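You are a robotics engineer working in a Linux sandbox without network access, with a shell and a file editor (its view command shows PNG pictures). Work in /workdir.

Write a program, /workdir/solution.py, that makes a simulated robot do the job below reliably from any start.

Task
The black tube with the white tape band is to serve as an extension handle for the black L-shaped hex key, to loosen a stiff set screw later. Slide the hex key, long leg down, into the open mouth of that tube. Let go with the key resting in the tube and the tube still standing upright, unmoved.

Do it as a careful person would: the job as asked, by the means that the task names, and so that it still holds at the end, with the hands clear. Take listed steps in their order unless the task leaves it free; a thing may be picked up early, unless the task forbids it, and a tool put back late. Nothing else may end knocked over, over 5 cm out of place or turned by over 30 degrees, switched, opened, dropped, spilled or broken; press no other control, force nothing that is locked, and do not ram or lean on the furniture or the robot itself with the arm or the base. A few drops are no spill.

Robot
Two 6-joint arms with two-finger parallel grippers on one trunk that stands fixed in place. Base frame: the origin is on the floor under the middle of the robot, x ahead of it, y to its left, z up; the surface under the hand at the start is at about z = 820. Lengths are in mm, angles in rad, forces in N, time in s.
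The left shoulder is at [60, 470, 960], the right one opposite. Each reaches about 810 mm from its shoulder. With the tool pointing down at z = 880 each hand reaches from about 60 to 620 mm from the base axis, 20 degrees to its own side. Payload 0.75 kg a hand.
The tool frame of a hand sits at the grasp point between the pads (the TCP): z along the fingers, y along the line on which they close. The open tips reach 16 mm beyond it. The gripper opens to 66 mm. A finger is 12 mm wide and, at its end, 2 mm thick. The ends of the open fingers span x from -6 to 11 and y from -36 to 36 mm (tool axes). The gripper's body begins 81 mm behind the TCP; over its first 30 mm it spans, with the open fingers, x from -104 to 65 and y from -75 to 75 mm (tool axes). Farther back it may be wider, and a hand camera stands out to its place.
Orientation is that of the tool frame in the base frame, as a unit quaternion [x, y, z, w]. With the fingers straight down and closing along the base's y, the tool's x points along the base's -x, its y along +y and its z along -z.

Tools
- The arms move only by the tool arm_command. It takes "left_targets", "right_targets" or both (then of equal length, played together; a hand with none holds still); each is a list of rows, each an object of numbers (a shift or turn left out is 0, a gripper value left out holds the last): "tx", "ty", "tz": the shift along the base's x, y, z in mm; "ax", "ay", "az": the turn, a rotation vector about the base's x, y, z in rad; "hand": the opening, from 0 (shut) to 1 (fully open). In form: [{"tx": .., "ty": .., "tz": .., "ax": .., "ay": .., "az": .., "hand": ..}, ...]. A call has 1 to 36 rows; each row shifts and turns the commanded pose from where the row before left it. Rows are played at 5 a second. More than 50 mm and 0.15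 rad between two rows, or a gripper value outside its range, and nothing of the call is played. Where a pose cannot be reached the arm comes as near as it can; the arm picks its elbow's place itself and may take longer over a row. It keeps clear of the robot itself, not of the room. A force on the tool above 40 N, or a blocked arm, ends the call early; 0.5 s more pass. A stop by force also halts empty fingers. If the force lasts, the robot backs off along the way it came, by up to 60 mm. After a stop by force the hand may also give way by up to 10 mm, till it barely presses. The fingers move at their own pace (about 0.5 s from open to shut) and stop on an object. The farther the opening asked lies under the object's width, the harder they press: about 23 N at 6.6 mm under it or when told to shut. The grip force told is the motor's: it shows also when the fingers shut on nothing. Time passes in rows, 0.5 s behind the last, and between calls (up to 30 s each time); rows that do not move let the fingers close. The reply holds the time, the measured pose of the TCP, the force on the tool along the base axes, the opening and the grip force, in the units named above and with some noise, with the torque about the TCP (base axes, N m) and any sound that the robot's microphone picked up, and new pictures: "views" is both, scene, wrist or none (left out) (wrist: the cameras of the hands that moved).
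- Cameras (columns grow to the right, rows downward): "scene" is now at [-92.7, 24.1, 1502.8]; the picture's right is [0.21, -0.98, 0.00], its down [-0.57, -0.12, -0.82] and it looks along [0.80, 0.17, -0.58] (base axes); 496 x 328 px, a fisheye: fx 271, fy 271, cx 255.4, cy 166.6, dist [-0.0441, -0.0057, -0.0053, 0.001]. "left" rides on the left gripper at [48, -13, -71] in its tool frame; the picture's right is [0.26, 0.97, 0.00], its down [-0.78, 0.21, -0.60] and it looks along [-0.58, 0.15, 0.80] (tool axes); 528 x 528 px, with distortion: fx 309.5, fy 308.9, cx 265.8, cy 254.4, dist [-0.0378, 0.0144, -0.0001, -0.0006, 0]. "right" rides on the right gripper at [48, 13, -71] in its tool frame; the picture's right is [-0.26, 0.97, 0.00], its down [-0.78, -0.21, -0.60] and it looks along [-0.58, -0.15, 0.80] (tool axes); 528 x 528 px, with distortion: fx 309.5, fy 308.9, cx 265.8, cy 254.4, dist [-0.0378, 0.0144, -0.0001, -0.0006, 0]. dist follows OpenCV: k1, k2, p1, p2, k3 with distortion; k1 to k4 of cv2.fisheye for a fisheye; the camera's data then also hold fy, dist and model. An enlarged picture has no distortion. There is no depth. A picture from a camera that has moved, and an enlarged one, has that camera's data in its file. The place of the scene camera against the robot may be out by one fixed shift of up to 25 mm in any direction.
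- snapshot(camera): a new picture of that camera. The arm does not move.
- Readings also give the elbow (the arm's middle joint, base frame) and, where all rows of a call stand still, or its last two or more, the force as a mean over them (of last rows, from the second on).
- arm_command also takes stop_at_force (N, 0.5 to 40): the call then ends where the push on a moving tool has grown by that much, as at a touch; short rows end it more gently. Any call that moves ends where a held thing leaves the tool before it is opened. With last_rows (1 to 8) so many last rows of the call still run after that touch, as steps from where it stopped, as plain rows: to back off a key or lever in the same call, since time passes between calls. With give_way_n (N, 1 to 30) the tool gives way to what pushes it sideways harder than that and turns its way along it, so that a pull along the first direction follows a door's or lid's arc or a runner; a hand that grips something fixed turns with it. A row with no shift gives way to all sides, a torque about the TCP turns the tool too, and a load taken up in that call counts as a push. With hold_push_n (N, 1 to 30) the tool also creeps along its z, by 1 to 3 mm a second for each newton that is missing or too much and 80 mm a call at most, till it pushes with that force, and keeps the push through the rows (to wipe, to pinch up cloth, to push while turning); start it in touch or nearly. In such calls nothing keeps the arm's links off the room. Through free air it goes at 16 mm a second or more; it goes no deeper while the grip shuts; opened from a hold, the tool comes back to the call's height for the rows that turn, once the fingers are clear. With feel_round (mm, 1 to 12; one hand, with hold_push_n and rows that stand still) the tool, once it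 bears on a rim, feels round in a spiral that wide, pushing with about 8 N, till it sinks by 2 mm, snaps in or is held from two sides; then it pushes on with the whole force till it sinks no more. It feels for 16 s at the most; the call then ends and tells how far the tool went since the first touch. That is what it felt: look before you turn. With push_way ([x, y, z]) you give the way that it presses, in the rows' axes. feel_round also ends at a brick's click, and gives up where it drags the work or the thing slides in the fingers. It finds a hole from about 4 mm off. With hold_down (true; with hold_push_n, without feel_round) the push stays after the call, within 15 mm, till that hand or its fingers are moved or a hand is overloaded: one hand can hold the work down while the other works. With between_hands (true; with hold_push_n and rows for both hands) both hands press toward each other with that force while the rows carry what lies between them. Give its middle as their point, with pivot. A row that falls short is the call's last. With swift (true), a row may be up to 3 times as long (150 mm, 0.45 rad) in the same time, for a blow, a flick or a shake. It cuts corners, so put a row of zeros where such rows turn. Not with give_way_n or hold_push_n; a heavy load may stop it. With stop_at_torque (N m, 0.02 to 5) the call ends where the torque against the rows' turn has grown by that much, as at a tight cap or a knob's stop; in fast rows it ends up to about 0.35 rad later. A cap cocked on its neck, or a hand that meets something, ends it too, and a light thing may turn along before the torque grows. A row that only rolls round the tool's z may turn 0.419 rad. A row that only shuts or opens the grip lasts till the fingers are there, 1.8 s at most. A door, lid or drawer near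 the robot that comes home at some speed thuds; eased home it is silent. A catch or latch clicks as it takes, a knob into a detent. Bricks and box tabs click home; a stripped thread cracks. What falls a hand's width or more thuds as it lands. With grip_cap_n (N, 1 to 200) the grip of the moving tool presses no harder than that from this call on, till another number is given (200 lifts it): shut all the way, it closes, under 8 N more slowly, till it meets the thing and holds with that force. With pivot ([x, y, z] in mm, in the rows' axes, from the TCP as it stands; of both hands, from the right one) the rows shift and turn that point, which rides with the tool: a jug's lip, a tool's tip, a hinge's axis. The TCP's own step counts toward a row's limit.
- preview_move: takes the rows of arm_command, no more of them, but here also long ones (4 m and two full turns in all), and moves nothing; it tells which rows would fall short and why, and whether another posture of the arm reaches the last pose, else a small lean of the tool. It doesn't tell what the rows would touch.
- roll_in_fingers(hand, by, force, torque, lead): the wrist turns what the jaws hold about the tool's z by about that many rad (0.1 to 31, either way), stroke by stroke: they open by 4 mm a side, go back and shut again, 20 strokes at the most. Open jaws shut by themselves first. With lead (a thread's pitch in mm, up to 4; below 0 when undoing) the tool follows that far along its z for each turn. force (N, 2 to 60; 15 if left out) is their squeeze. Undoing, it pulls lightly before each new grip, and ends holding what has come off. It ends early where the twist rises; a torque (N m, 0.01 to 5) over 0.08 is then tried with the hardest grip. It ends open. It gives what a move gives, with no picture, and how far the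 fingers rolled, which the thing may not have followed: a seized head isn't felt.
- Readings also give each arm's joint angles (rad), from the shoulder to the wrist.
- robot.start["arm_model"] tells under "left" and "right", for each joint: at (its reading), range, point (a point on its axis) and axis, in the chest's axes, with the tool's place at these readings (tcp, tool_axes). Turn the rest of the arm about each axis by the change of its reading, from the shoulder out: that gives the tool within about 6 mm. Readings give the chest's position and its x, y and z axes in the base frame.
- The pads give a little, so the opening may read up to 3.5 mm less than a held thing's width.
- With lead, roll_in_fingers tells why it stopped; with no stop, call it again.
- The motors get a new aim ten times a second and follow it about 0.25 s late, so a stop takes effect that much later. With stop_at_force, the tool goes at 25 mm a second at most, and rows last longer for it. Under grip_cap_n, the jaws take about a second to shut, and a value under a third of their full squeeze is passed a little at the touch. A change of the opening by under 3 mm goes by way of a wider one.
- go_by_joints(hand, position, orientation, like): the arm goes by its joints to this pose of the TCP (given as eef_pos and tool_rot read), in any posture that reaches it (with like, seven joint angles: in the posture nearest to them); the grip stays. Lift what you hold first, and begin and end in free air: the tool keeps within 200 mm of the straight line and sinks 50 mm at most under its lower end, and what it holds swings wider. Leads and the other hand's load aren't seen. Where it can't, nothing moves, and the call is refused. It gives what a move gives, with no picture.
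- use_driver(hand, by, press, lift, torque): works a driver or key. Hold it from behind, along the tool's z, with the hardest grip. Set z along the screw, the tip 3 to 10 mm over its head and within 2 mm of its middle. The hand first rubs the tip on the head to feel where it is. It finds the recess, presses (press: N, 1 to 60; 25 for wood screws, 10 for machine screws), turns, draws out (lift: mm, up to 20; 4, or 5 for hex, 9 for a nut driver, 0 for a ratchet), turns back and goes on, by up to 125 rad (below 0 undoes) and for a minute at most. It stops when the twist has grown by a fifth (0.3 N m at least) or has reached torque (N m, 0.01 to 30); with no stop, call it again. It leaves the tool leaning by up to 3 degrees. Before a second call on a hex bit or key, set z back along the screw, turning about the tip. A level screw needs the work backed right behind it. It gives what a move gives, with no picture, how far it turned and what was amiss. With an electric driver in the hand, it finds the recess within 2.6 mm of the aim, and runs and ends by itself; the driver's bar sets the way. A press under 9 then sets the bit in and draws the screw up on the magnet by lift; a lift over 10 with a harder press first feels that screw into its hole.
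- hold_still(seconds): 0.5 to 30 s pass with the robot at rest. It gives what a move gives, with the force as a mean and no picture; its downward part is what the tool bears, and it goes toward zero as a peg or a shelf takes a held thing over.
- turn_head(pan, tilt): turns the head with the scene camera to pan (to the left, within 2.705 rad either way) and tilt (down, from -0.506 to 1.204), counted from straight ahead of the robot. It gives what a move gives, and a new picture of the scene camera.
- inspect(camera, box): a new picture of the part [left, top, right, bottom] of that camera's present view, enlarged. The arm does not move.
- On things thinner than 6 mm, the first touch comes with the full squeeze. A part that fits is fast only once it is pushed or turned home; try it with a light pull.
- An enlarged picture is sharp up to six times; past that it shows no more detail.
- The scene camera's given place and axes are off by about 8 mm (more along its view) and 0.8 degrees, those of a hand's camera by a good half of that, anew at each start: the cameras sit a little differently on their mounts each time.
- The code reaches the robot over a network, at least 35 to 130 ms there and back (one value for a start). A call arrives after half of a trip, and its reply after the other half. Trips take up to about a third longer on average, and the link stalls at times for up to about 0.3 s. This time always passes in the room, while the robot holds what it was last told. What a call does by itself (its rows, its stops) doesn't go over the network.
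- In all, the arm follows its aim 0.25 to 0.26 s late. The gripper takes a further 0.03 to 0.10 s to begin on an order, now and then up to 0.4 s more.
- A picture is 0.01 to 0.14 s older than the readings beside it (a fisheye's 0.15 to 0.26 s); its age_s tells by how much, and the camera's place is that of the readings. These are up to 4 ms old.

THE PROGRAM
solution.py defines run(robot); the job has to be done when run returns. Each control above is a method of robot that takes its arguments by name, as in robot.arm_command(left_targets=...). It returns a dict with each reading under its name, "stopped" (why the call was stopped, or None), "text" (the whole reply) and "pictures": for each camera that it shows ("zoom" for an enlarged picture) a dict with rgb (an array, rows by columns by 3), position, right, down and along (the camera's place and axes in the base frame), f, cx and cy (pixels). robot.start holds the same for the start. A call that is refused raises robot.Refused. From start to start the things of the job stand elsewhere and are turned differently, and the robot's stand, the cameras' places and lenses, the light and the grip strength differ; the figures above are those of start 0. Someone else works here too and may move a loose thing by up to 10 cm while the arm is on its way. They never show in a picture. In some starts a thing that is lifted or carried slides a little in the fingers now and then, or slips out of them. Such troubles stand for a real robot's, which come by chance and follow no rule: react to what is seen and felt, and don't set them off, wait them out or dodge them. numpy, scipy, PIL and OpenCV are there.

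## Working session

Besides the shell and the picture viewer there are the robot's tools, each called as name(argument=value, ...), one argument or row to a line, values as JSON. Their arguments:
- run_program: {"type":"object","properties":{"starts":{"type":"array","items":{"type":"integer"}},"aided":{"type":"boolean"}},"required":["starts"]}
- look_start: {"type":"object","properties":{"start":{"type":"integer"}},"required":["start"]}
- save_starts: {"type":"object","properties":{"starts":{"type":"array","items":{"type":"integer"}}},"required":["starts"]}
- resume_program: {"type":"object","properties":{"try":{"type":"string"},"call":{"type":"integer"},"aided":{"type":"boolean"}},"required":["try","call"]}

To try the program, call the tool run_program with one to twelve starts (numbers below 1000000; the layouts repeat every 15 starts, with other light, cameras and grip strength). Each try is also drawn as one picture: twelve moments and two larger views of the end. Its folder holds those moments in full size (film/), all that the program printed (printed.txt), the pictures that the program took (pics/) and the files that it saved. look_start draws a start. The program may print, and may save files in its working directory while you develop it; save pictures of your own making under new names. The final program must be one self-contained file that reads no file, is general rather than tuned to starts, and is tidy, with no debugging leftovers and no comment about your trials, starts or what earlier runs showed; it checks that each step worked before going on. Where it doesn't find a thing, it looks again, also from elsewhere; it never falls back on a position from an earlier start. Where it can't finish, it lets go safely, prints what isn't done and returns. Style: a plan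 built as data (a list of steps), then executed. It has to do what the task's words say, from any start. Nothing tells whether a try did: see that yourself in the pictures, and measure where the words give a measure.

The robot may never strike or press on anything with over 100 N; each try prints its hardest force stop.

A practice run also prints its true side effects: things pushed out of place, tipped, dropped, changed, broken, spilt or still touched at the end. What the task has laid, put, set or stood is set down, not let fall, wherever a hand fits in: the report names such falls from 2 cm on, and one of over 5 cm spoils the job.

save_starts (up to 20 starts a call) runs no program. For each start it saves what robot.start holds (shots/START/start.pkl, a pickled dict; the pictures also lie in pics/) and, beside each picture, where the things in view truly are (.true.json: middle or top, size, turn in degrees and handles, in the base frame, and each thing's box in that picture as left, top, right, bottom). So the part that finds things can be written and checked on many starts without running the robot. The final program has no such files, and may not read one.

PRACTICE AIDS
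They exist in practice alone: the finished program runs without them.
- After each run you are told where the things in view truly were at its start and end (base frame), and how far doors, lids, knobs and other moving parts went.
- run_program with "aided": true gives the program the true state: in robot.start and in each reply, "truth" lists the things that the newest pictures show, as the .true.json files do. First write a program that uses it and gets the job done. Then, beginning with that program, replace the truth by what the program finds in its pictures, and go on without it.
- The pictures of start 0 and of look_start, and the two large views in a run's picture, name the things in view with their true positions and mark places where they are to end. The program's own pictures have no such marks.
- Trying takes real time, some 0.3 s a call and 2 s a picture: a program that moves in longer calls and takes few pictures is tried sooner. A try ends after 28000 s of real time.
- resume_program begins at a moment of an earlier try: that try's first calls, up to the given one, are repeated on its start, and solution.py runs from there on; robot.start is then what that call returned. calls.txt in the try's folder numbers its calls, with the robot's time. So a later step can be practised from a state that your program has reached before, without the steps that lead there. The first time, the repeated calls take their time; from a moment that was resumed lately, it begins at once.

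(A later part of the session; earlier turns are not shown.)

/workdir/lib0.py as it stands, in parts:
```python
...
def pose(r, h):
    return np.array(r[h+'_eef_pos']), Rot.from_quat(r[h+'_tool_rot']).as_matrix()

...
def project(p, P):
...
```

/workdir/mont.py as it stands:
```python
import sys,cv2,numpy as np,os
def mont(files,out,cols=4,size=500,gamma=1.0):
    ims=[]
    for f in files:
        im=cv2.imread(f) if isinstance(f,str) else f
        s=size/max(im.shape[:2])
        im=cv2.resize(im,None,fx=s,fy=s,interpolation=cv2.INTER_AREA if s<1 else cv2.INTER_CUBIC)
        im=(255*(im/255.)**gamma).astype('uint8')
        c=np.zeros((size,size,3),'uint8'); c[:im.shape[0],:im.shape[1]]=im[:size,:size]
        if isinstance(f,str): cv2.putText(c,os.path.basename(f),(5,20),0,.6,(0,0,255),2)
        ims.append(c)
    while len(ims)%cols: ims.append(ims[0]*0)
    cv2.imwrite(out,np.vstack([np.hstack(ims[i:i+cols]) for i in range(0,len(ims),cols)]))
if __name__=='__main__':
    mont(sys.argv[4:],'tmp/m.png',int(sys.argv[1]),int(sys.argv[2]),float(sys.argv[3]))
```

run_program(
  starts=[9],
  aided=true,
)

```text
start 9: the program ran to its end; ended at 24 s after 23 calls; force stops 0; side effects: none; picture: runs/004_start9/film.png
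truly, at the start (base frame, mm): hex key middle [546.0, 147.0, 822.0], turned -9.0 degrees; short tube top [433.0, 5.0, 831.0], turned 49.0 degrees; white-taped tube middle [433.0, 5.0, 896.0], turned 49.0 degrees
truly, at the end (base frame, mm): hex key middle [546.0, 147.0, 822.0], turned -9.0 degrees; short tube top [433.0, 5.0, 831.0], turned 49.0 degrees; gauge plunger middle [600.0, -450.0, 1096.0], slid to -0.0 (shut 0.0, open 45.0); cap tray middle [385.0, 725.0, 829.0], turned -90.0 degrees; check scale middle [385.0, -680.0, 829.0], turned -90.0 degrees; red cap middle [611.0, -592.0, 987.0], turned -90.0 degrees
truly, parts that move: gauge plunger slides from 0 (shut) to 45 (open) mm: -0 at the start, -0 to -0 on the way, -0 at the end
cmd t 3.9 [ 252.4 -378.4 1064.2] [0.34 0.23 0.  ] F [10.6, 4.1, 4.4] w 66.1 0.1 None [0.438, -0.483, 0.0, 2.019, 0.007, 1.607, 0.438]
cmd t 5.7 [298.1 201.2 957.8] [ -0.92  -0.46 -22.96] F [0.6, -1.2, 5.3] w 66.2 0.0 None [0.841, 0.045, 0.0, 1.864, 0.009, 1.216, 0.438]
cmd t 7.1 [297.8 201.8 953.9] [ -0.82   0.   -45.9 ] F [-5.8, 4.0, -0.8] w 66.2 0.0 None [0.838, 0.054, 0.0, 1.866, 0.016, 1.216, 0.03]
cmd t 9.2 [296.5 202.4 952.5] [ -1.4    0.76 -89.67] F [-9.6, 9.7, -3.5] w 66.2 0.0 None [0.834, 0.061, 0.0, 1.862, 0.024, 1.23, -0.742]
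cmd t 12.3 [297.9 203.5 952.7] [  -1.55    2.06 -171.38] F [-6.0, 8.4, -0.5] w 66.2 0.0 None [0.843, 0.073, 0.0, 1.847, 0.0, 1.251, -2.15]
cmd t 15.4 [298.2 201.1 951.3] [ -1.27   1.27 -90.48] F [3.1, -4.0, 3.3] w 66.2 0.0 None [0.834, 0.073, 0.0, 1.85, 0.021, 1.236, -0.752]
cmd t 16.2 [298.2 201.2 951.2] [ -1.27   1.27 -90.16] F [1.0, -2.4, 1.3] w 66.2 0.1 None [0.834, 0.073, 0.0, 1.85, 0.021, 1.236, -0.749]
cmd t 17.4 [298.1 201.3 951.1] [ -1.27   1.27 -89.99] F [1.0, -2.1, 1.0] w 33.2 0.1 None [0.834, 0.073, 0.0, 1.852, 0.021, 1.236, -0.744]
cmd t 18.5 [298.1 201.4 951. ] [ -1.27   1.27 -89.99] F [1.5, -2.1, 0.9] w 20.1 0.0 None [0.834, 0.073, 0.0, 1.852, 0.021, 1.236, -0.744]
cmd t 19.6 [298.  201.5 950.9] [ -1.27   1.27 -89.99] F [1.4, -0.9, 1.7] w 10.0 0.0 None [0.834, 0.073, 0.0, 1.852, 0.021, 1.236, -0.744]
cmd t 20.6 [297.7 201.  950.8] [ -1.4    1.27 -89.99] F [3.7, -4.6, 3.7] w 0.1 25.7 None [0.834, 0.073, 0.0, 1.852, 0.024, 1.236, -0.747]
cmd t 23.3 [ 200.9  468.8 1003.7] [ -1.91   0.64 -90.32] F [10.3, -1.1, 2.2] w 0.1 26.7 None [-0.01, -0.717, 0.0, 2.361, 0.014, 1.527, -1.588]
```

```bash
cd /workdir; d=$(ls -d runs/*|tail -1); ls $d/pics/*.png; python3 mont.py 4 500 0.7 $(ls $d/pics/*.png | grep -v /000_)
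```

```text
runs/004_start9/pics/000_left.png
runs/004_start9/pics/000_right.png
runs/004_start9/pics/000_scene.png
runs/004_start9/pics/001_scene.png
runs/004_start9/pics/006_zoom.png
runs/004_start9/pics/008_zoom.png
runs/004_start9/pics/011_zoom.png
runs/004_start9/pics/013_left.png
runs/004_start9/pics/014_zoom.png
runs/004_start9/pics/015_left.png
runs/004_start9/pics/017_left.png
runs/004_start9/pics/018_zoom.png
runs/004_start9/pics/019_left.png
runs/004_start9/pics/020_left.png
runs/004_start9/pics/021_zoom.png
runs/004_start9/pics/024_scene.png
runs/004_start9/pics/025_zoom.png
runs/004_start9/pics/026_zoom.png
runs/004_start9/pics/027_zoom.png
```

View /workdir/tmp/m.png

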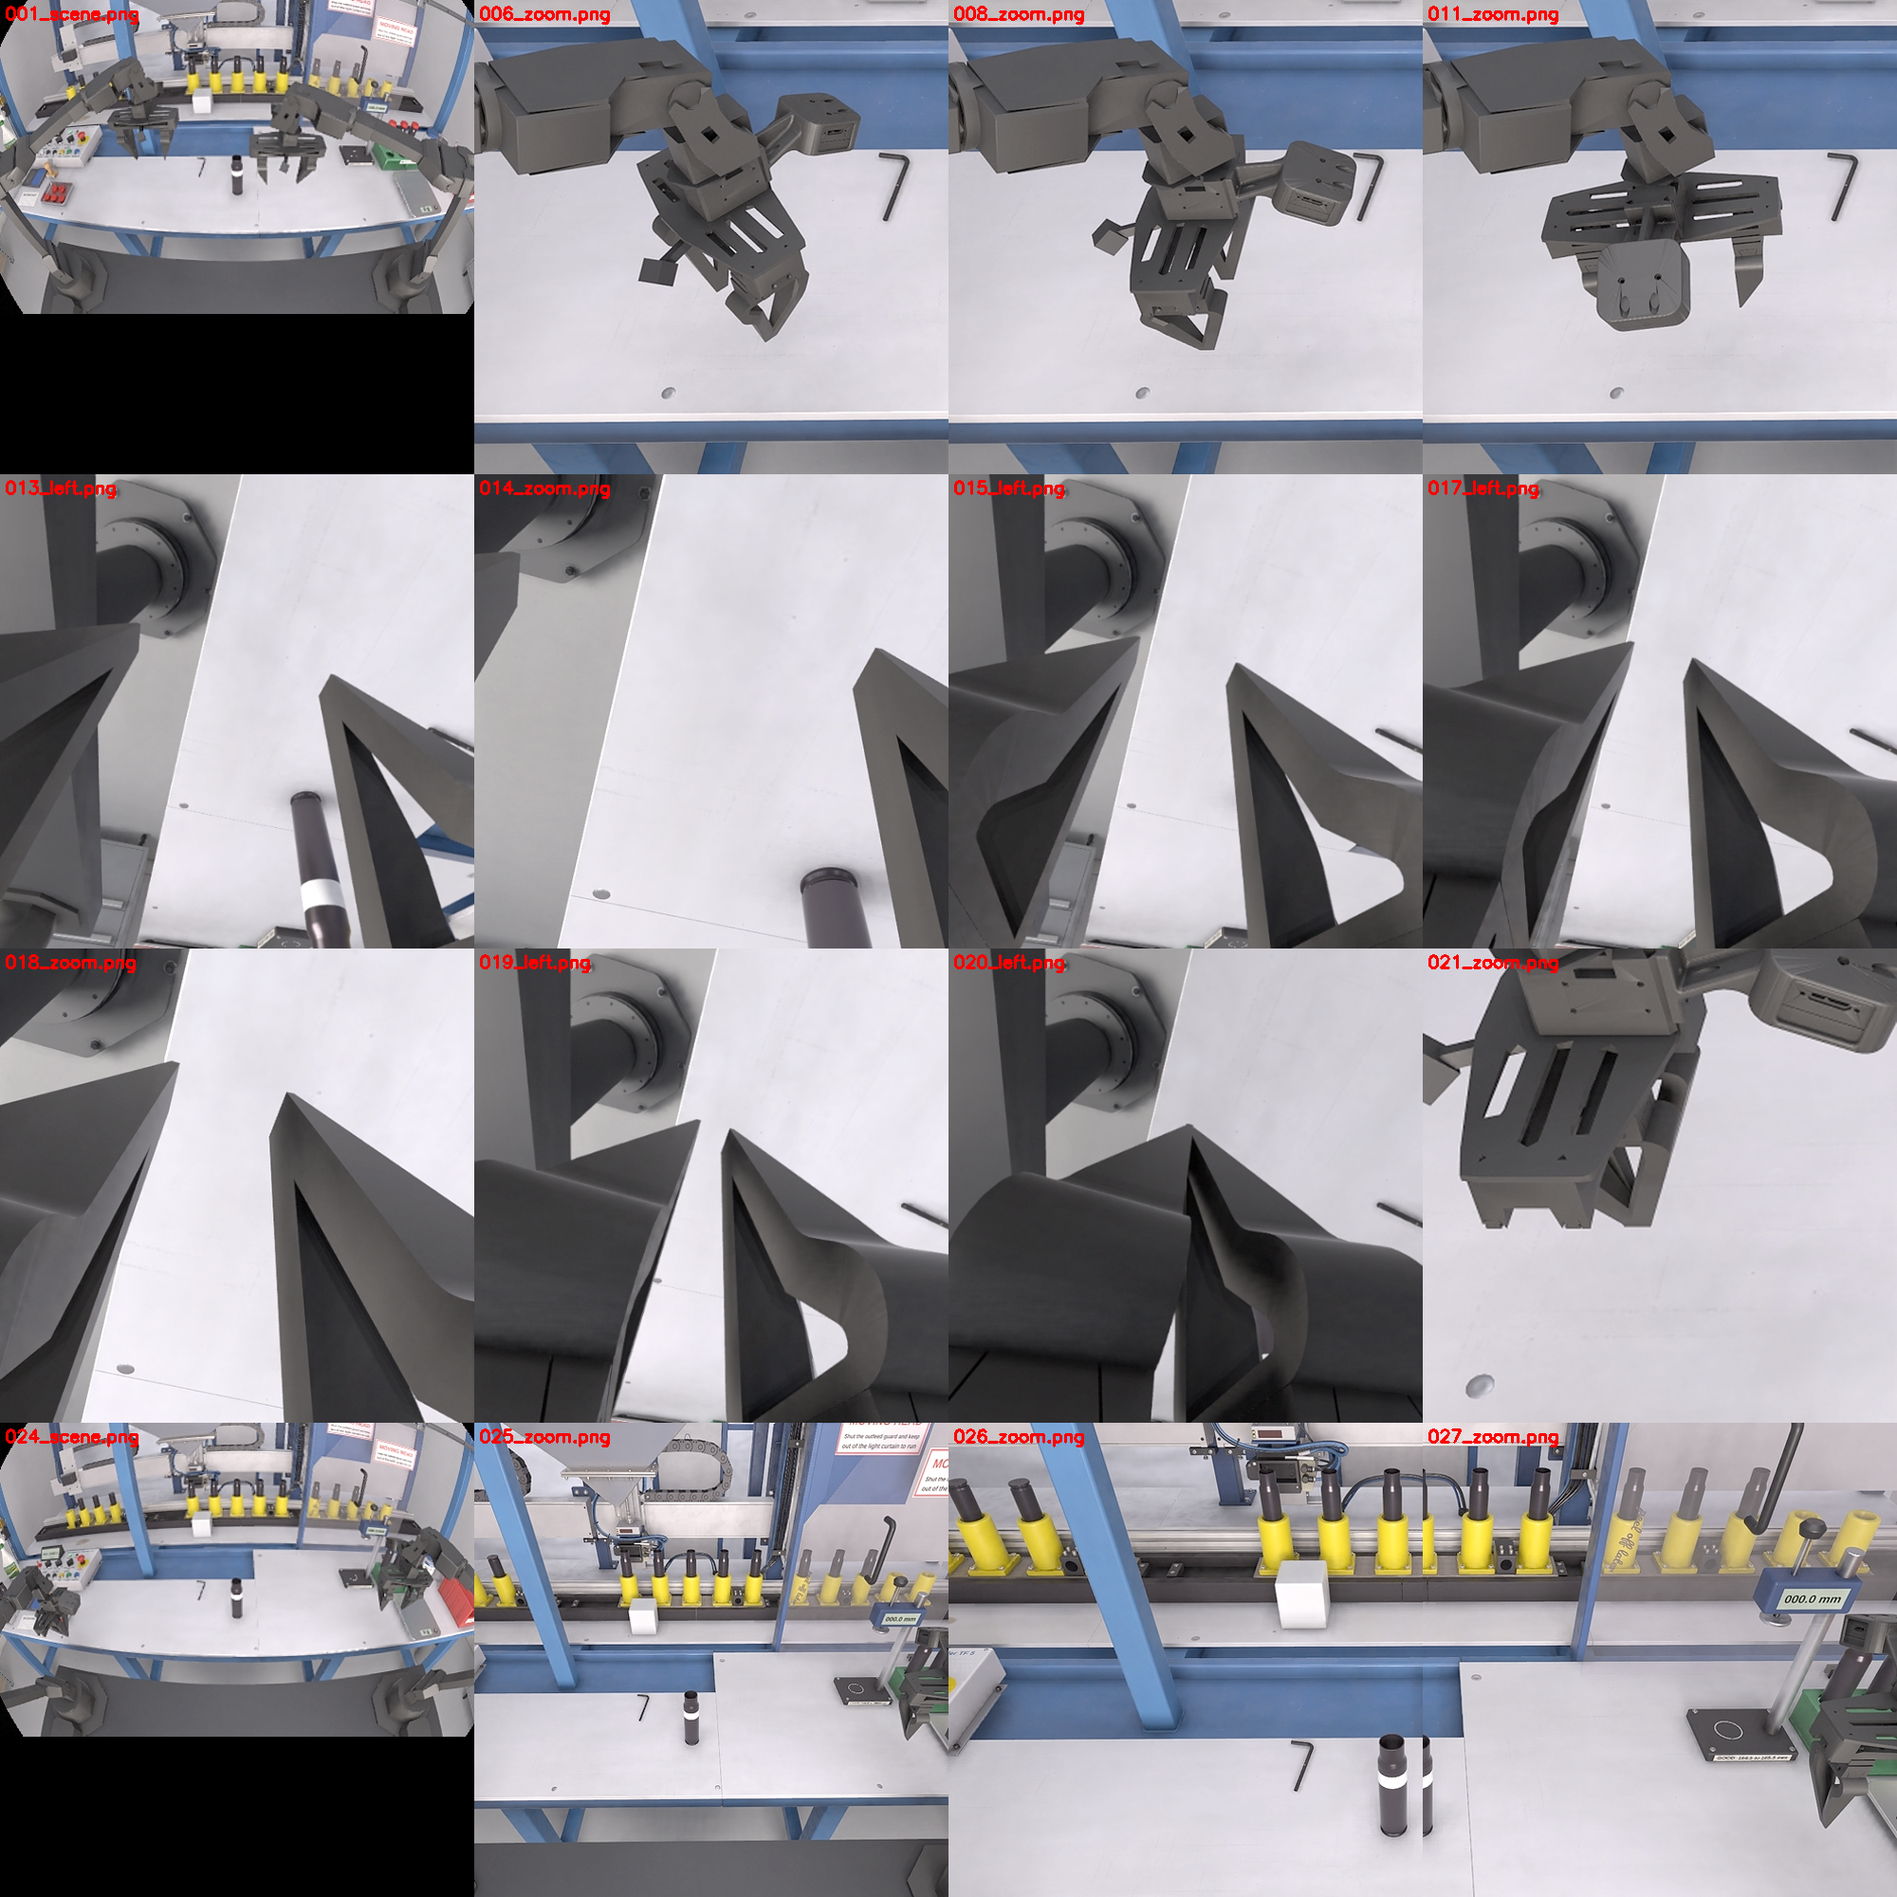

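```bash
cd /workdir; cat > t.py <<'EOF'
exec(open('lib0.py').read()); exec(open('kin.py').read())
import mont
L=pickle.load(open('runs/004_start9/log.pkl','rb'))
ims=[];last=None
for n,r in L:
    if n=='w': last=r
    if n=='zoom' and last is not None and len(ims)<2:
        p=r['pictures']['zoom']; P,R=pose(last,'left'); w=last['left_width']
        im=cv2.resize((255*(p['rgb'][...,::-1]/255)**.6).astype('uint8'),None,fx=2,fy=2,interpolation=cv2.INTER_CUBIC)
        for s in (-1,1):
            pts=np.array([[-6,s*w/2,-30],[-6,s*w/2,16],[6,s*w/2,16],[6,s*(w/2+2),16],[6+26,s*(w/2+2),-30]])
            uv=project(p,P+pts@R.T)*2+.5
            cv2.polylines(im,[uv.astype('int32')],False,(0,0,255),1)
        ims.append(im)
        print((p['position']-P)@R, np.array([p['right'],p['down'],p['along']])@R)
mont.mont(ims,'tmp/a.png',2,1000)
np.set_printoptions(precision=4)
for s in range(8):
    d=pickle.load(open(f'shots/{s}/start.pkl','rb'))
    for h in ['left','right']:
        P,R=pose(d,h); p=d['pictures'][h]
        print(s,h,(p['position']-P)@R, (np.array([p['right'],p['down'],p['along']])@R).ravel(),p['f'],p['cx'])
EOF
python3 t.py
```

```text
[ 47.07 -12.03 -70.29] [[ 0.26  0.97  0.  ]
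 [-0.77  0.2  -0.6 ]
 [-0.58  0.15  0.8 ]]
[ 47.1  -12.   -70.49] [[ 0.26  0.97  0.  ]
 [-0.78  0.21 -0.6 ]
 [-0.58  0.15  0.8 ]]
0 left [ 46.5818 -13.3363 -70.4232] [ 0.2572  0.9663 -0.0012 -0.7754  0.2056 -0.5971 -0.5768  0.1546  0.8022] 309.5 265.8
0 right [ 48.4005  13.1267 -71.1177] [-0.2552  0.9669  0.0006 -0.7754 -0.2042 -0.5975 -0.5776 -0.1529  0.8019] 309.5 265.8
1 left [ 47.9928 -14.2923 -70.2592] [ 0.2559  0.9667 -0.0011 -0.7757  0.2046 -0.5969 -0.5768  0.1537  0.8023] 309.5 265.8
1 right [ 48.0013  13.6235 -71.4241] [-0.2564  0.9665  0.0017 -0.7767 -0.205  -0.5955 -0.5752 -0.154   0.8034] 309.5 265.8
2 left [ 47.1645 -11.5355 -70.4195] [ 0.2543  0.967  -0.0007 -0.7754  0.2036 -0.5978 -0.5779  0.1526  0.8016] 309.5 265.8
2 right [ 48.3854  12.0292 -71.3055] [-0.2565  0.9665 -0.0001 -0.7765 -0.2063 -0.5954 -0.5755 -0.1528  0.8035] 309.5 265.8
3 left [ 47.4513 -13.5819 -70.4997] [ 0.2561  0.9666 -0.0024 -0.7748  0.2039 -0.5984 -0.5779  0.155   0.8012] 309.5 265.8
3 right [ 48.1156  13.0229 -70.9228] [-0.2568  0.9664  0.0002 -0.7758 -0.2062 -0.5964 -0.5764 -0.1534  0.8027] 309.5 265.8
4 left [ 48.205  -11.677  -70.2928] [ 0.2552  0.9669  0.0001 -0.7762  0.2049 -0.5964 -0.5766  0.1521  0.8027] 309.5 265.8
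4 right [ 47.9452  12.1826 -71.1435] [-0.2571  0.9664  0.0001 -0.7752 -0.2061 -0.5971 -0.5771 -0.1536  0.8022] 309.5 265.8
5 left [ 48.0814 -13.6537 -70.6499] [ 0.2547  0.967   0.0008 -0.7759  0.2049 -0.5968 -0.5772  0.1514  0.8025] 309.5 265.8
5 right [ 48.0016  13.0953 -71.4029] [-0.2575  0.9663 -0.0002 -0.7754 -0.2067 -0.5966 -0.5765 -0.1535  0.8026] 309.5 265.8
6 left [ 48.9144 -11.9726 -70.1833] [ 0.2561  0.9666 -0.0003 -0.7751  0.2051 -0.5976 -0.5777  0.1534  0.8017] 309.5 265.8
6 right [ 47.6709  12.2291 -71.221 ] [-0.257   0.9664  0.0002 -0.7753 -0.2061 -0.5969 -0.5768 -0.1536  0.8023] 309.5 265.8
7 left [ 48.7363 -13.4743 -70.2941] [ 0.2567  0.9665 -0.0005 -0.775   0.2055 -0.5976 -0.5774  0.1537  0.8017] 309.5 265.8
7 right [ 47.8002  13.2403 -71.1778] [-0.2554  0.9668 -0.0005 -0.7756 -0.2051 -0.597  -0.5773 -0.152   0.8023] 309.5 265.8
```

View /workdir/tmp/a.png

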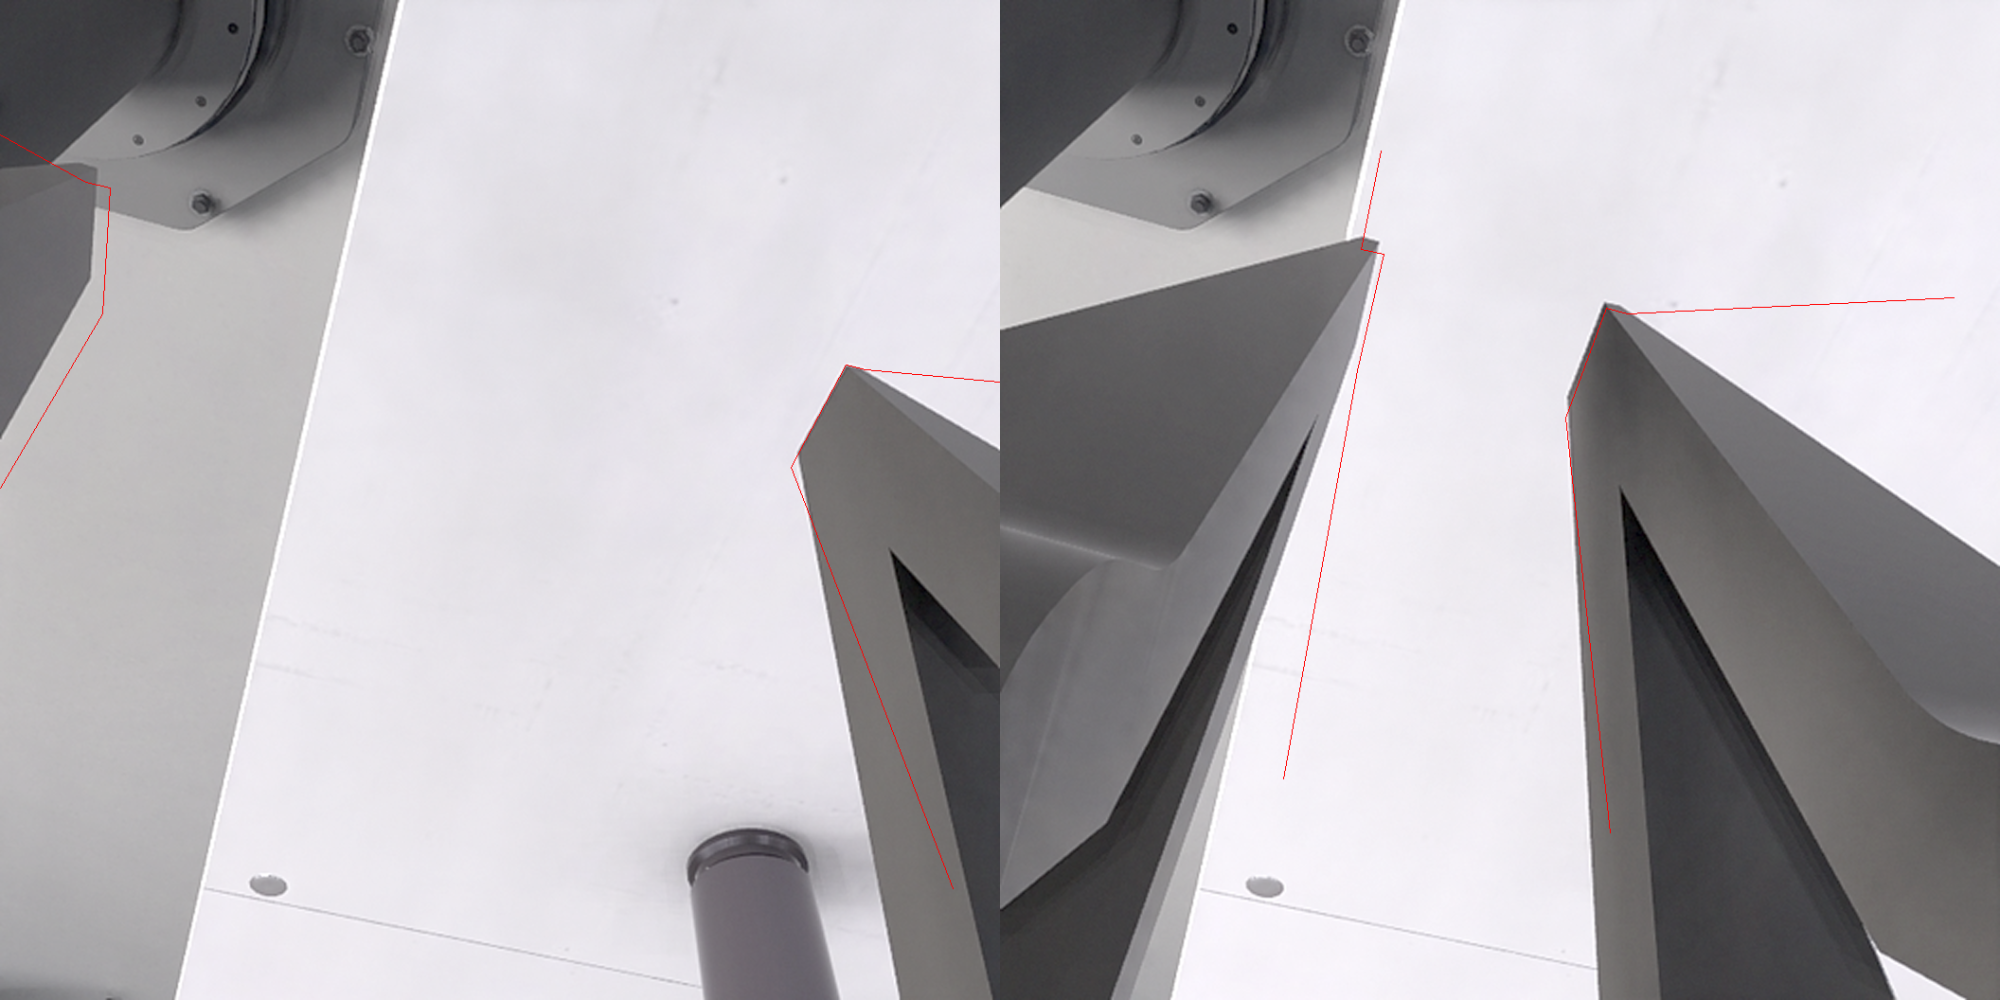

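```bash
cd /workdir; cat > vis.py <<'EOF'
from scipy.ndimage import map_coordinates
from scipy.optimize import least_squares

def unit(v):
    v = np.asarray(v, float)
    return v/np.linalg.norm(v, axis=-1, keepdims=True)

def turn(w):
    return cv2.Rodrigues(np.asarray(w, float))[0]

class View:
    def __init__(self, pic):
        self.pos = np.array(pic['position'], float)
        u, _, vt = np.linalg.svd(np.array([pic['right'], pic['down'], pic['along']]).T)
        self.R = u@vt
        self.f = np.array([pic['f'], pic.get('fy', pic['f'])])
        self.c = np.array([pic['cx'], pic['cy']])
        self.dist = pic.get('dist')
        self.fisheye = pic.get('model') == 'fisheye'
        self.rgb = pic['rgb']
        self.grey = cv2.GaussianBlur(self.rgb.astype(np.float32).mean(2), (0, 0), 0.7)
    def placed(self, pos, R):
        import copy
        v = copy.copy(self); v.pos, v.R = pos, R
        return v
    def project(self, P):
        c = (np.asarray(P, float)-self.pos)@self.R
        xy = c[..., :2]/np.maximum(c[..., 2:], 1.)
        d = self.dist
        if d is not None:
            r2 = (xy**2).sum(-1, keepdims=True)+1e-12
            if self.fisheye:
                t = np.arctan(np.sqrt(r2))
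                xy = xy*t*(1+d[0]*t**2+d[1]*t**4+d[2]*t**6+d[3]*t**8)/np.sqrt(r2)
            else:
                xy = xy*(1+d[0]*r2+d[1]*r2**2+d[4]*r2**3+2*d[2]*xy[..., 1:]+2*d[3]*xy[..., :1])+r2*np.array([d[3], d[2]])
        return xy*self.f+self.c
    def sample(self, uv, image=None):
        image = self.grey if image is None else image
        return map_coordinates(image, [uv[..., 1], uv[..., 0]], order=1, cval=np.nan)

def edge_offsets(view, uv, normal, reach):
    """Where, along each normal, the picture steps from dark to light, and how strongly."""
    s = np.arange(-reach-1, reach+1.01, 0.5)
    g = view.sample(uv[:, None]+s[None, :, None]*normal[:, None])
    step = np.nan_to_num(g[:, 2:]-g[:, :-2])
    s = s[1:-1]
    i = np.argmax(step*(1-0.4*(s/reach)**2), 1).clip(1, len(s)-2)
    rows = np.arange(len(uv))
    a, b, c = step[rows, i-1], step[rows, i], step[rows, i+1]
    peak = (b >= a) & (b >= c)
    off = s[i]+0.25*((a-c)/np.minimum(a-2*b+c, -1e-6)).clip(-1, 1)
    return off, b*peak

def fit_outline(outline, x, sigma, reaches, min_step=4., x_prior=None):
    """outline(x) -> list of (view, uv, normal, used)."""
    x = np.array(x, float)
    x0 = x.copy() if x_prior is None else np.array(x_prior, float)
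    sigma = np.asarray(sigma, float)
    for reach in reaches:
        parts = outline(x)
        found = [edge_offsets(v, uv, n, reach) for v, uv, n, _ in parts]
        normal = np.vstack([p[2] for p in parts])
        used = np.concatenate([p[3] for p in parts])
        off, step = (np.concatenate(c) for c in zip(*found))
        points = lambda y: np.vstack([p[1] for p in outline(y)])
        uv = np.vstack([p[1] for p in parts])
        good = used & (step > min_step)
        J = np.stack([((points(x+1e-2*sigma*e)-uv)*normal).sum(1)/1e-2 for e in np.eye(len(x))], 1)
        d = np.zeros(len(x))
        for k in range(8):
            res = off-J@d
            scale = max(0.5, reach/(2+k))
            w = good/(1+(res/scale)**2)**2/scale**2*0.5
            d = np.linalg.solve(J.T@(J*w[:, None])+np.eye(len(x)), J.T@(w*off)-(x-x0)/sigma)
        x = x+d*sigma
        res = off-J@d
    hit = good & (np.abs(res) < 1.0)
    cov = np.linalg.inv(J.T@(J*w[:, None])+np.eye(len(x)))*np.outer(sigma, sigma)
    return x, dict(hit=hit, used=used, res=res, good=good, uv=uv+normal*off[:, None], cov=cov, share=hit.sum()/max(1, used.sum()))

def line_outline(view, a, b, inside, n):
    t = np.linspace(0, 1, n)[:, None]
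    P = a+t*(b-a)
    uv = view.project(P)
    d = unit(view.project(P+0.01*(b-a))-uv)
    nrm = d[:, ::-1]*[1, -1]
    nrm *= -np.sign(((view.project(P+inside)-uv)*nrm).sum(1, keepdims=True))
    return uv, nrm

def draw(view, parts, info=None, k=2):
    im = cv2.resize((255*(view.rgb[..., ::-1]/255)**.7).astype('uint8'), None, fx=k, fy=k, interpolation=cv2.INTER_CUBIC)
    i = 0
    for v, uv, n, used in parts:
        for j, p in enumerate(uv):
            if v.rgb is view.rgb and np.isfinite(p).all() and np.abs(p).max() < 5000:
                col = (255, 128, 0) if not used[j] else (0, 255, 0) if info is None or info['hit'][i+j] else (0, 0, 255)
                cv2.circle(im, tuple(((p*k+(k-1)/2)*16).astype(int)), 24, col, -1, cv2.LINE_AA, 4)
        i += len(uv)
    return im
EOF
cat > fing.py <<'EOF'
exec(open('lib0.py').read()); exec(open('kin.py').read()); exec(open('vis.py').read())
import mont
# finger: tip corners p1 (+x), p2 (-x); C direction, A start and direction
def finger_outline(view,w,g):
    p1=np.array([g[0],g[1],g[2]]); p2=np.array([g[3],g[4],g[5]])
    c=p2+np.array([g[6],g[7],-30]); a0=p1+np.array([0,g[8],0]); a1=a0+np.array([g[9],g[10],-20])
    out=[]
    for s in (-1,1):
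        m=lambda p:(p+[0,w/2,0])*[1,s,1]
        ins=lambda p:np.array(p)*[1,s,1]
        for A,B,I,n in [(p1+.1*(p2-p1),p1+.9*(p2-p1),[0,1,-1],12),(p2+.05*(c-p2),c,[1,.3,0],16),(a0+.08*(a1-a0),a1,[-1,-1,-1],16)]:
            uv,nr=line_outline(view,m(A),m(B),ins(I),n)
            out.append((view,uv,nr,np.ones(n,bool)))
    return out
data=[]
def add(r,h,p):
    P,R=pose(r,h); v=View(p); data.append((h,v.placed((v.pos-P)@R,R.T@v.R),r[h+'_width']))
for s in range(20):
    d=pickle.load(open(f'shots/{s}/start.pkl','rb'))
    for h in ['left','right']: add(d,h,d['pictures'][h])
g0=np.array([6,0,16,-4.5,0,16,-2,0,1.5,11,12.])
if __name__=='__main__':
  g=g0.copy()
  X=np.zeros((len(data),6))
  cam=lambda v,x:v.placed(v.pos+x[:3],turn(x[3:])@v.R)
  for it in range(3):
    obs=[];ims=[]
    for i,(h,v,w) in enumerate(data):
        f=lambda x:finger_outline(cam(v,x),w,g)
        X[i],info=fit_outline(f,X[i],[3,3,3,.005,.005,.005],[20,12,8,8] if it==0 else [6,3,2],x_prior=np.zeros(6))
        parts=f(X[i]); nr=np.vstack([p[2] for p in parts])
        obs.append((info['uv'],nr,info['good']))
        if i<8: ims.append(draw(v,parts,info)[200:800])
    def res(z):
        g=z[:11]; X=z[11:].reshape(-1,6); r=[]
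        for (h,v,w),x,(uv,nr,good) in zip(data,X,obs):
            p=np.vstack([p[1] for p in finger_outline(cam(v,x),w,g)])
            r.append(((p-uv)*nr).sum(1)*good/.3); r.append(x/[2.5,2.5,2.5,.005,.005,.005])
        r.append((g-g0)/np.array([3,1,1,3,1,1,5,5,1,10,10]))
        return np.concatenate(r)
    import scipy.sparse as sp
    n=len(obs[0][0])+6
    S=sp.lil_matrix((n*len(data)+11,11+6*len(data))); S[:,:11]=1
    for i in range(len(data)): S[i*n:(i+1)*n,11+6*i:17+6*i]=1
    o=least_squares(res,np.r_[g,X.ravel()],loss='cauchy',f_scale=3,jac_sparsity=S,x_scale='jac',max_nfev=25)
    g=o.x[:11]; X=o.x[11:].reshape(-1,6)
    print(g,np.median(np.abs(o.fun))*.3,X.mean(0),X[:,:3].std(0),np.degrees(X[:,3:].std(0)))
  mont.mont(ims,'tmp/a.png',2,1000)
  print(X[:,:3]); print(list(g.round(2)))
EOF
time python3 fing.py
```

```text
[ 5.93 -0.38 15.74 -4.17  0.2  16.24 -4.44  0.17 -0.2   7.48 31.87] 0.22693918881562247 [-1.27  0.27 -1.27  0.   -0.01 -0.  ] [2.59 2.21 2.98] [0.25 0.24 0.25]
[ 5.88 -0.36 15.5  -4.14  0.19 16.64 -5.22  0.51  0.4   7.25 30.93] 0.0 [-1.74  0.29 -1.34 -0.   -0.    0.  ] [2.84 2.32 3.  ] [0.2  0.07 0.16]
[ 5.87 -0.35 15.47 -4.06  0.18 16.74 -5.98  0.77  1.59  6.74 23.84] 0.012975507360193192 [-1.82  0.29 -1.44  0.   -0.    0.  ] [2.86 2.34 3.  ] [0.22 0.07 0.17]
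[[-2.71  0.14  3.85]
 [-4.59 -2.39 -0.97]
 [ 4.08  2.21 -5.78]
 [ 1.83  3.15 -3.42]
 [-0.11  1.3  -1.14]
 [-5.06  1.51 -1.05]
 [-1.58 -1.51 -0.81]
 [-5.54  0.89 -3.4 ]
 [-2.83  3.82 -3.8 ]
 [-2.71 -1.68  3.57]
 [-2.49 -1.36  0.79]
 [-1.18 -3.9  -4.13]
 [-2.09 -0.35 -2.41]
 [-6.88 -1.13 -2.99]
 [-3.62 -0.87  2.13]
 [-5.86 -3.08 -3.04]
 [-2.22  5.47  0.89]
 [ 2.24  1.24  1.12]
 [-1.47  3.21  2.03]
 [-3.43 -2.1  -1.55]
 [-4.81 -3.62 -2.39]
 [-6.89 -2.2   3.34]
 [-5.64 -3.42 -1.75]
 [ 3.18 -1.4  -2.46]
 [-1.96 -0.9  -5.13]
 [-3.04 -3.06 -0.75]
 [-4.02  2.14  1.31]
 [-0.71 -1.31 -5.42]
 [-2.9   2.05 -3.98]
 [-1.03  1.3  -4.46]
 [ 1.3   0.16  0.73]
 [-3.09  3.91 -7.83]
 [-0.26  2.26  3.3 ]
 [ 2.81  2.72 -7.81]
 [ 3.91  0.85 -2.94]
 [-1.54  0.16  1.47]
 [-0.32  2.96  2.39]
 [ 2.29  2.93 -1.4 ]
 [-0.65  1.86 -0.06]
 [-3.41 -0.23 -3.63]]
[np.float64(5.87), np.float64(-0.35), np.float64(15.47), np.float64(-4.06), np.float64(0.18), np.float64(16.74), np.float64(-5.98), np.float64(0.77), np.float64(1.59), np.float64(6.74), np.float64(23.84)]
real	1m3.528s
user	1m2.340s
sys	0m1.369s
```

View /workdir/tmp/a.png

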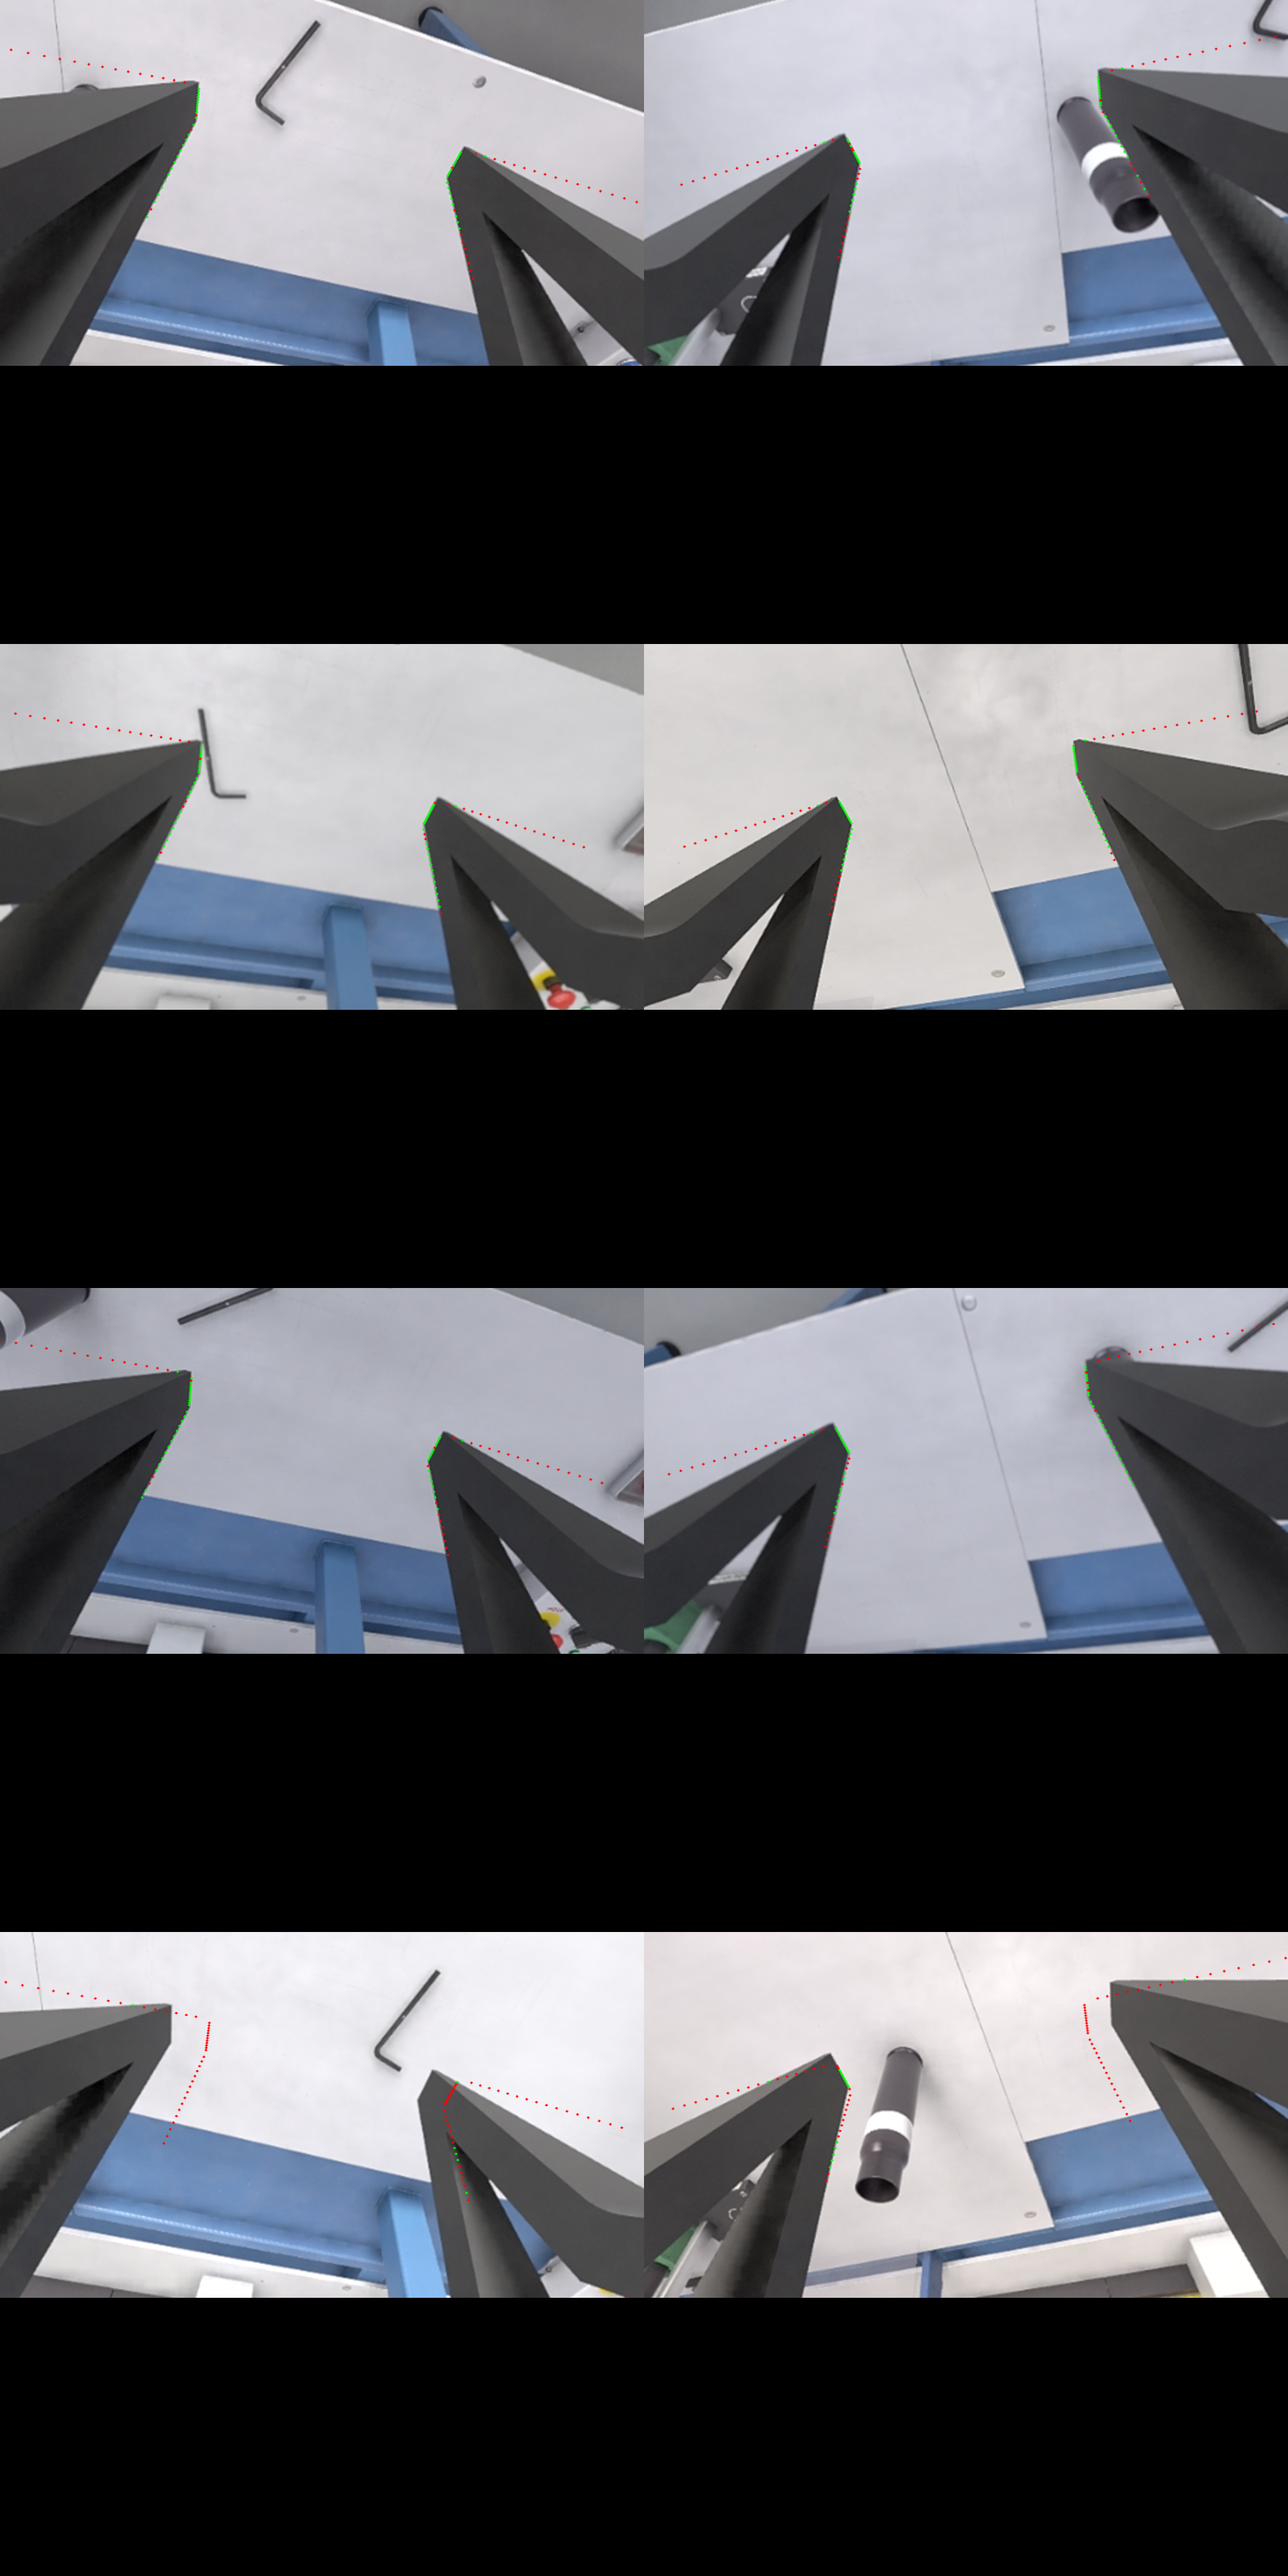

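```bash
cd /workdir; cat > t.py <<'EOF'
exec(open('fing.py').read().split("if __name__")[0])
h,v,w=data[0]
def ray(u,vv):
    p=np.array([u/1.2197,vv/1.2197+100]); xy=cv2.undistortPoints(p.reshape(1,1,2),np.array([[v.f[0],0,v.c[0]],[0,v.f[1],v.c[1]],[0,0,1]]),np.array(v.dist)).ravel()
    return v.R@np.r_[xy,1]
n1=np.cross(ray(192,80),ray(0,99))*[1,-1,1]; n2=np.cross(ray(468,147),ray(643,238))
d=np.cross(n1,n2); print(d/d[2]*-20)
EOF
python3 t.py
```

```text
[  5.31   5.29 -20.  ]
```

```bash
cd /workdir; sed -i 's/g0=np.array(\[6,0,16,-4.5,0,16,-2,0,1.5,11,12.\])/g0=np.array([6,0,16,-4.2,0,16,-6,0.5,1.5,5.3,5.3])/; s/\[-1,-1,-1\],16/[-1,0,0],16/; s/\[20,12,8,8\]/[35,20,12,8,4]/; s/\[200:800\]/[200:700]/; s/mont.mont(ims,.tmp\/a.png.,2,1000)/cv2.imwrite("tmp\/a.png",cv2.resize(np.vstack([np.hstack(ims[i:i+2]) for i in (0,6)]),None,fx=.7,fy=.7,interpolation=cv2.INTER_AREA))/; s/print(X\[:,:3\]); print(list(g.round(2)))/print(g.round(2).tolist())/' fing.py; time python3 fing.py
```

```text
[ 6.02 -0.05 16.01 -4.13  0.04 16.1  -7.04  1.15  1.45  5.24  5.18] 0.1537495582248986 [-2.1   0.31 -1.17  0.   -0.   -0.  ] [3.79 2.57 3.21] [0.28 0.12 0.29]
[ 6.04 -0.03 16.   -4.12  0.06 16.23 -7.48  1.35  1.47  5.18  5.19] 0.10412820767283515 [-2.19  0.31 -1.24  0.   -0.   -0.  ] [3.8  2.62 3.25] [0.33 0.13 0.28]
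[ 6.03 -0.02 16.01 -4.1   0.05 16.27 -7.84  1.5   1.46  5.14  5.29] 0.09406533178427419 [-2.24  0.31 -1.25  0.   -0.   -0.  ] [3.79 2.58 3.26] [0.33 0.14 0.28]
[6.03, -0.02, 16.01, -4.1, 0.05, 16.27, -7.84, 1.5, 1.46, 5.14, 5.29]
real	1m22.309s
user	1m21.843s
sys	0m0.445s
```

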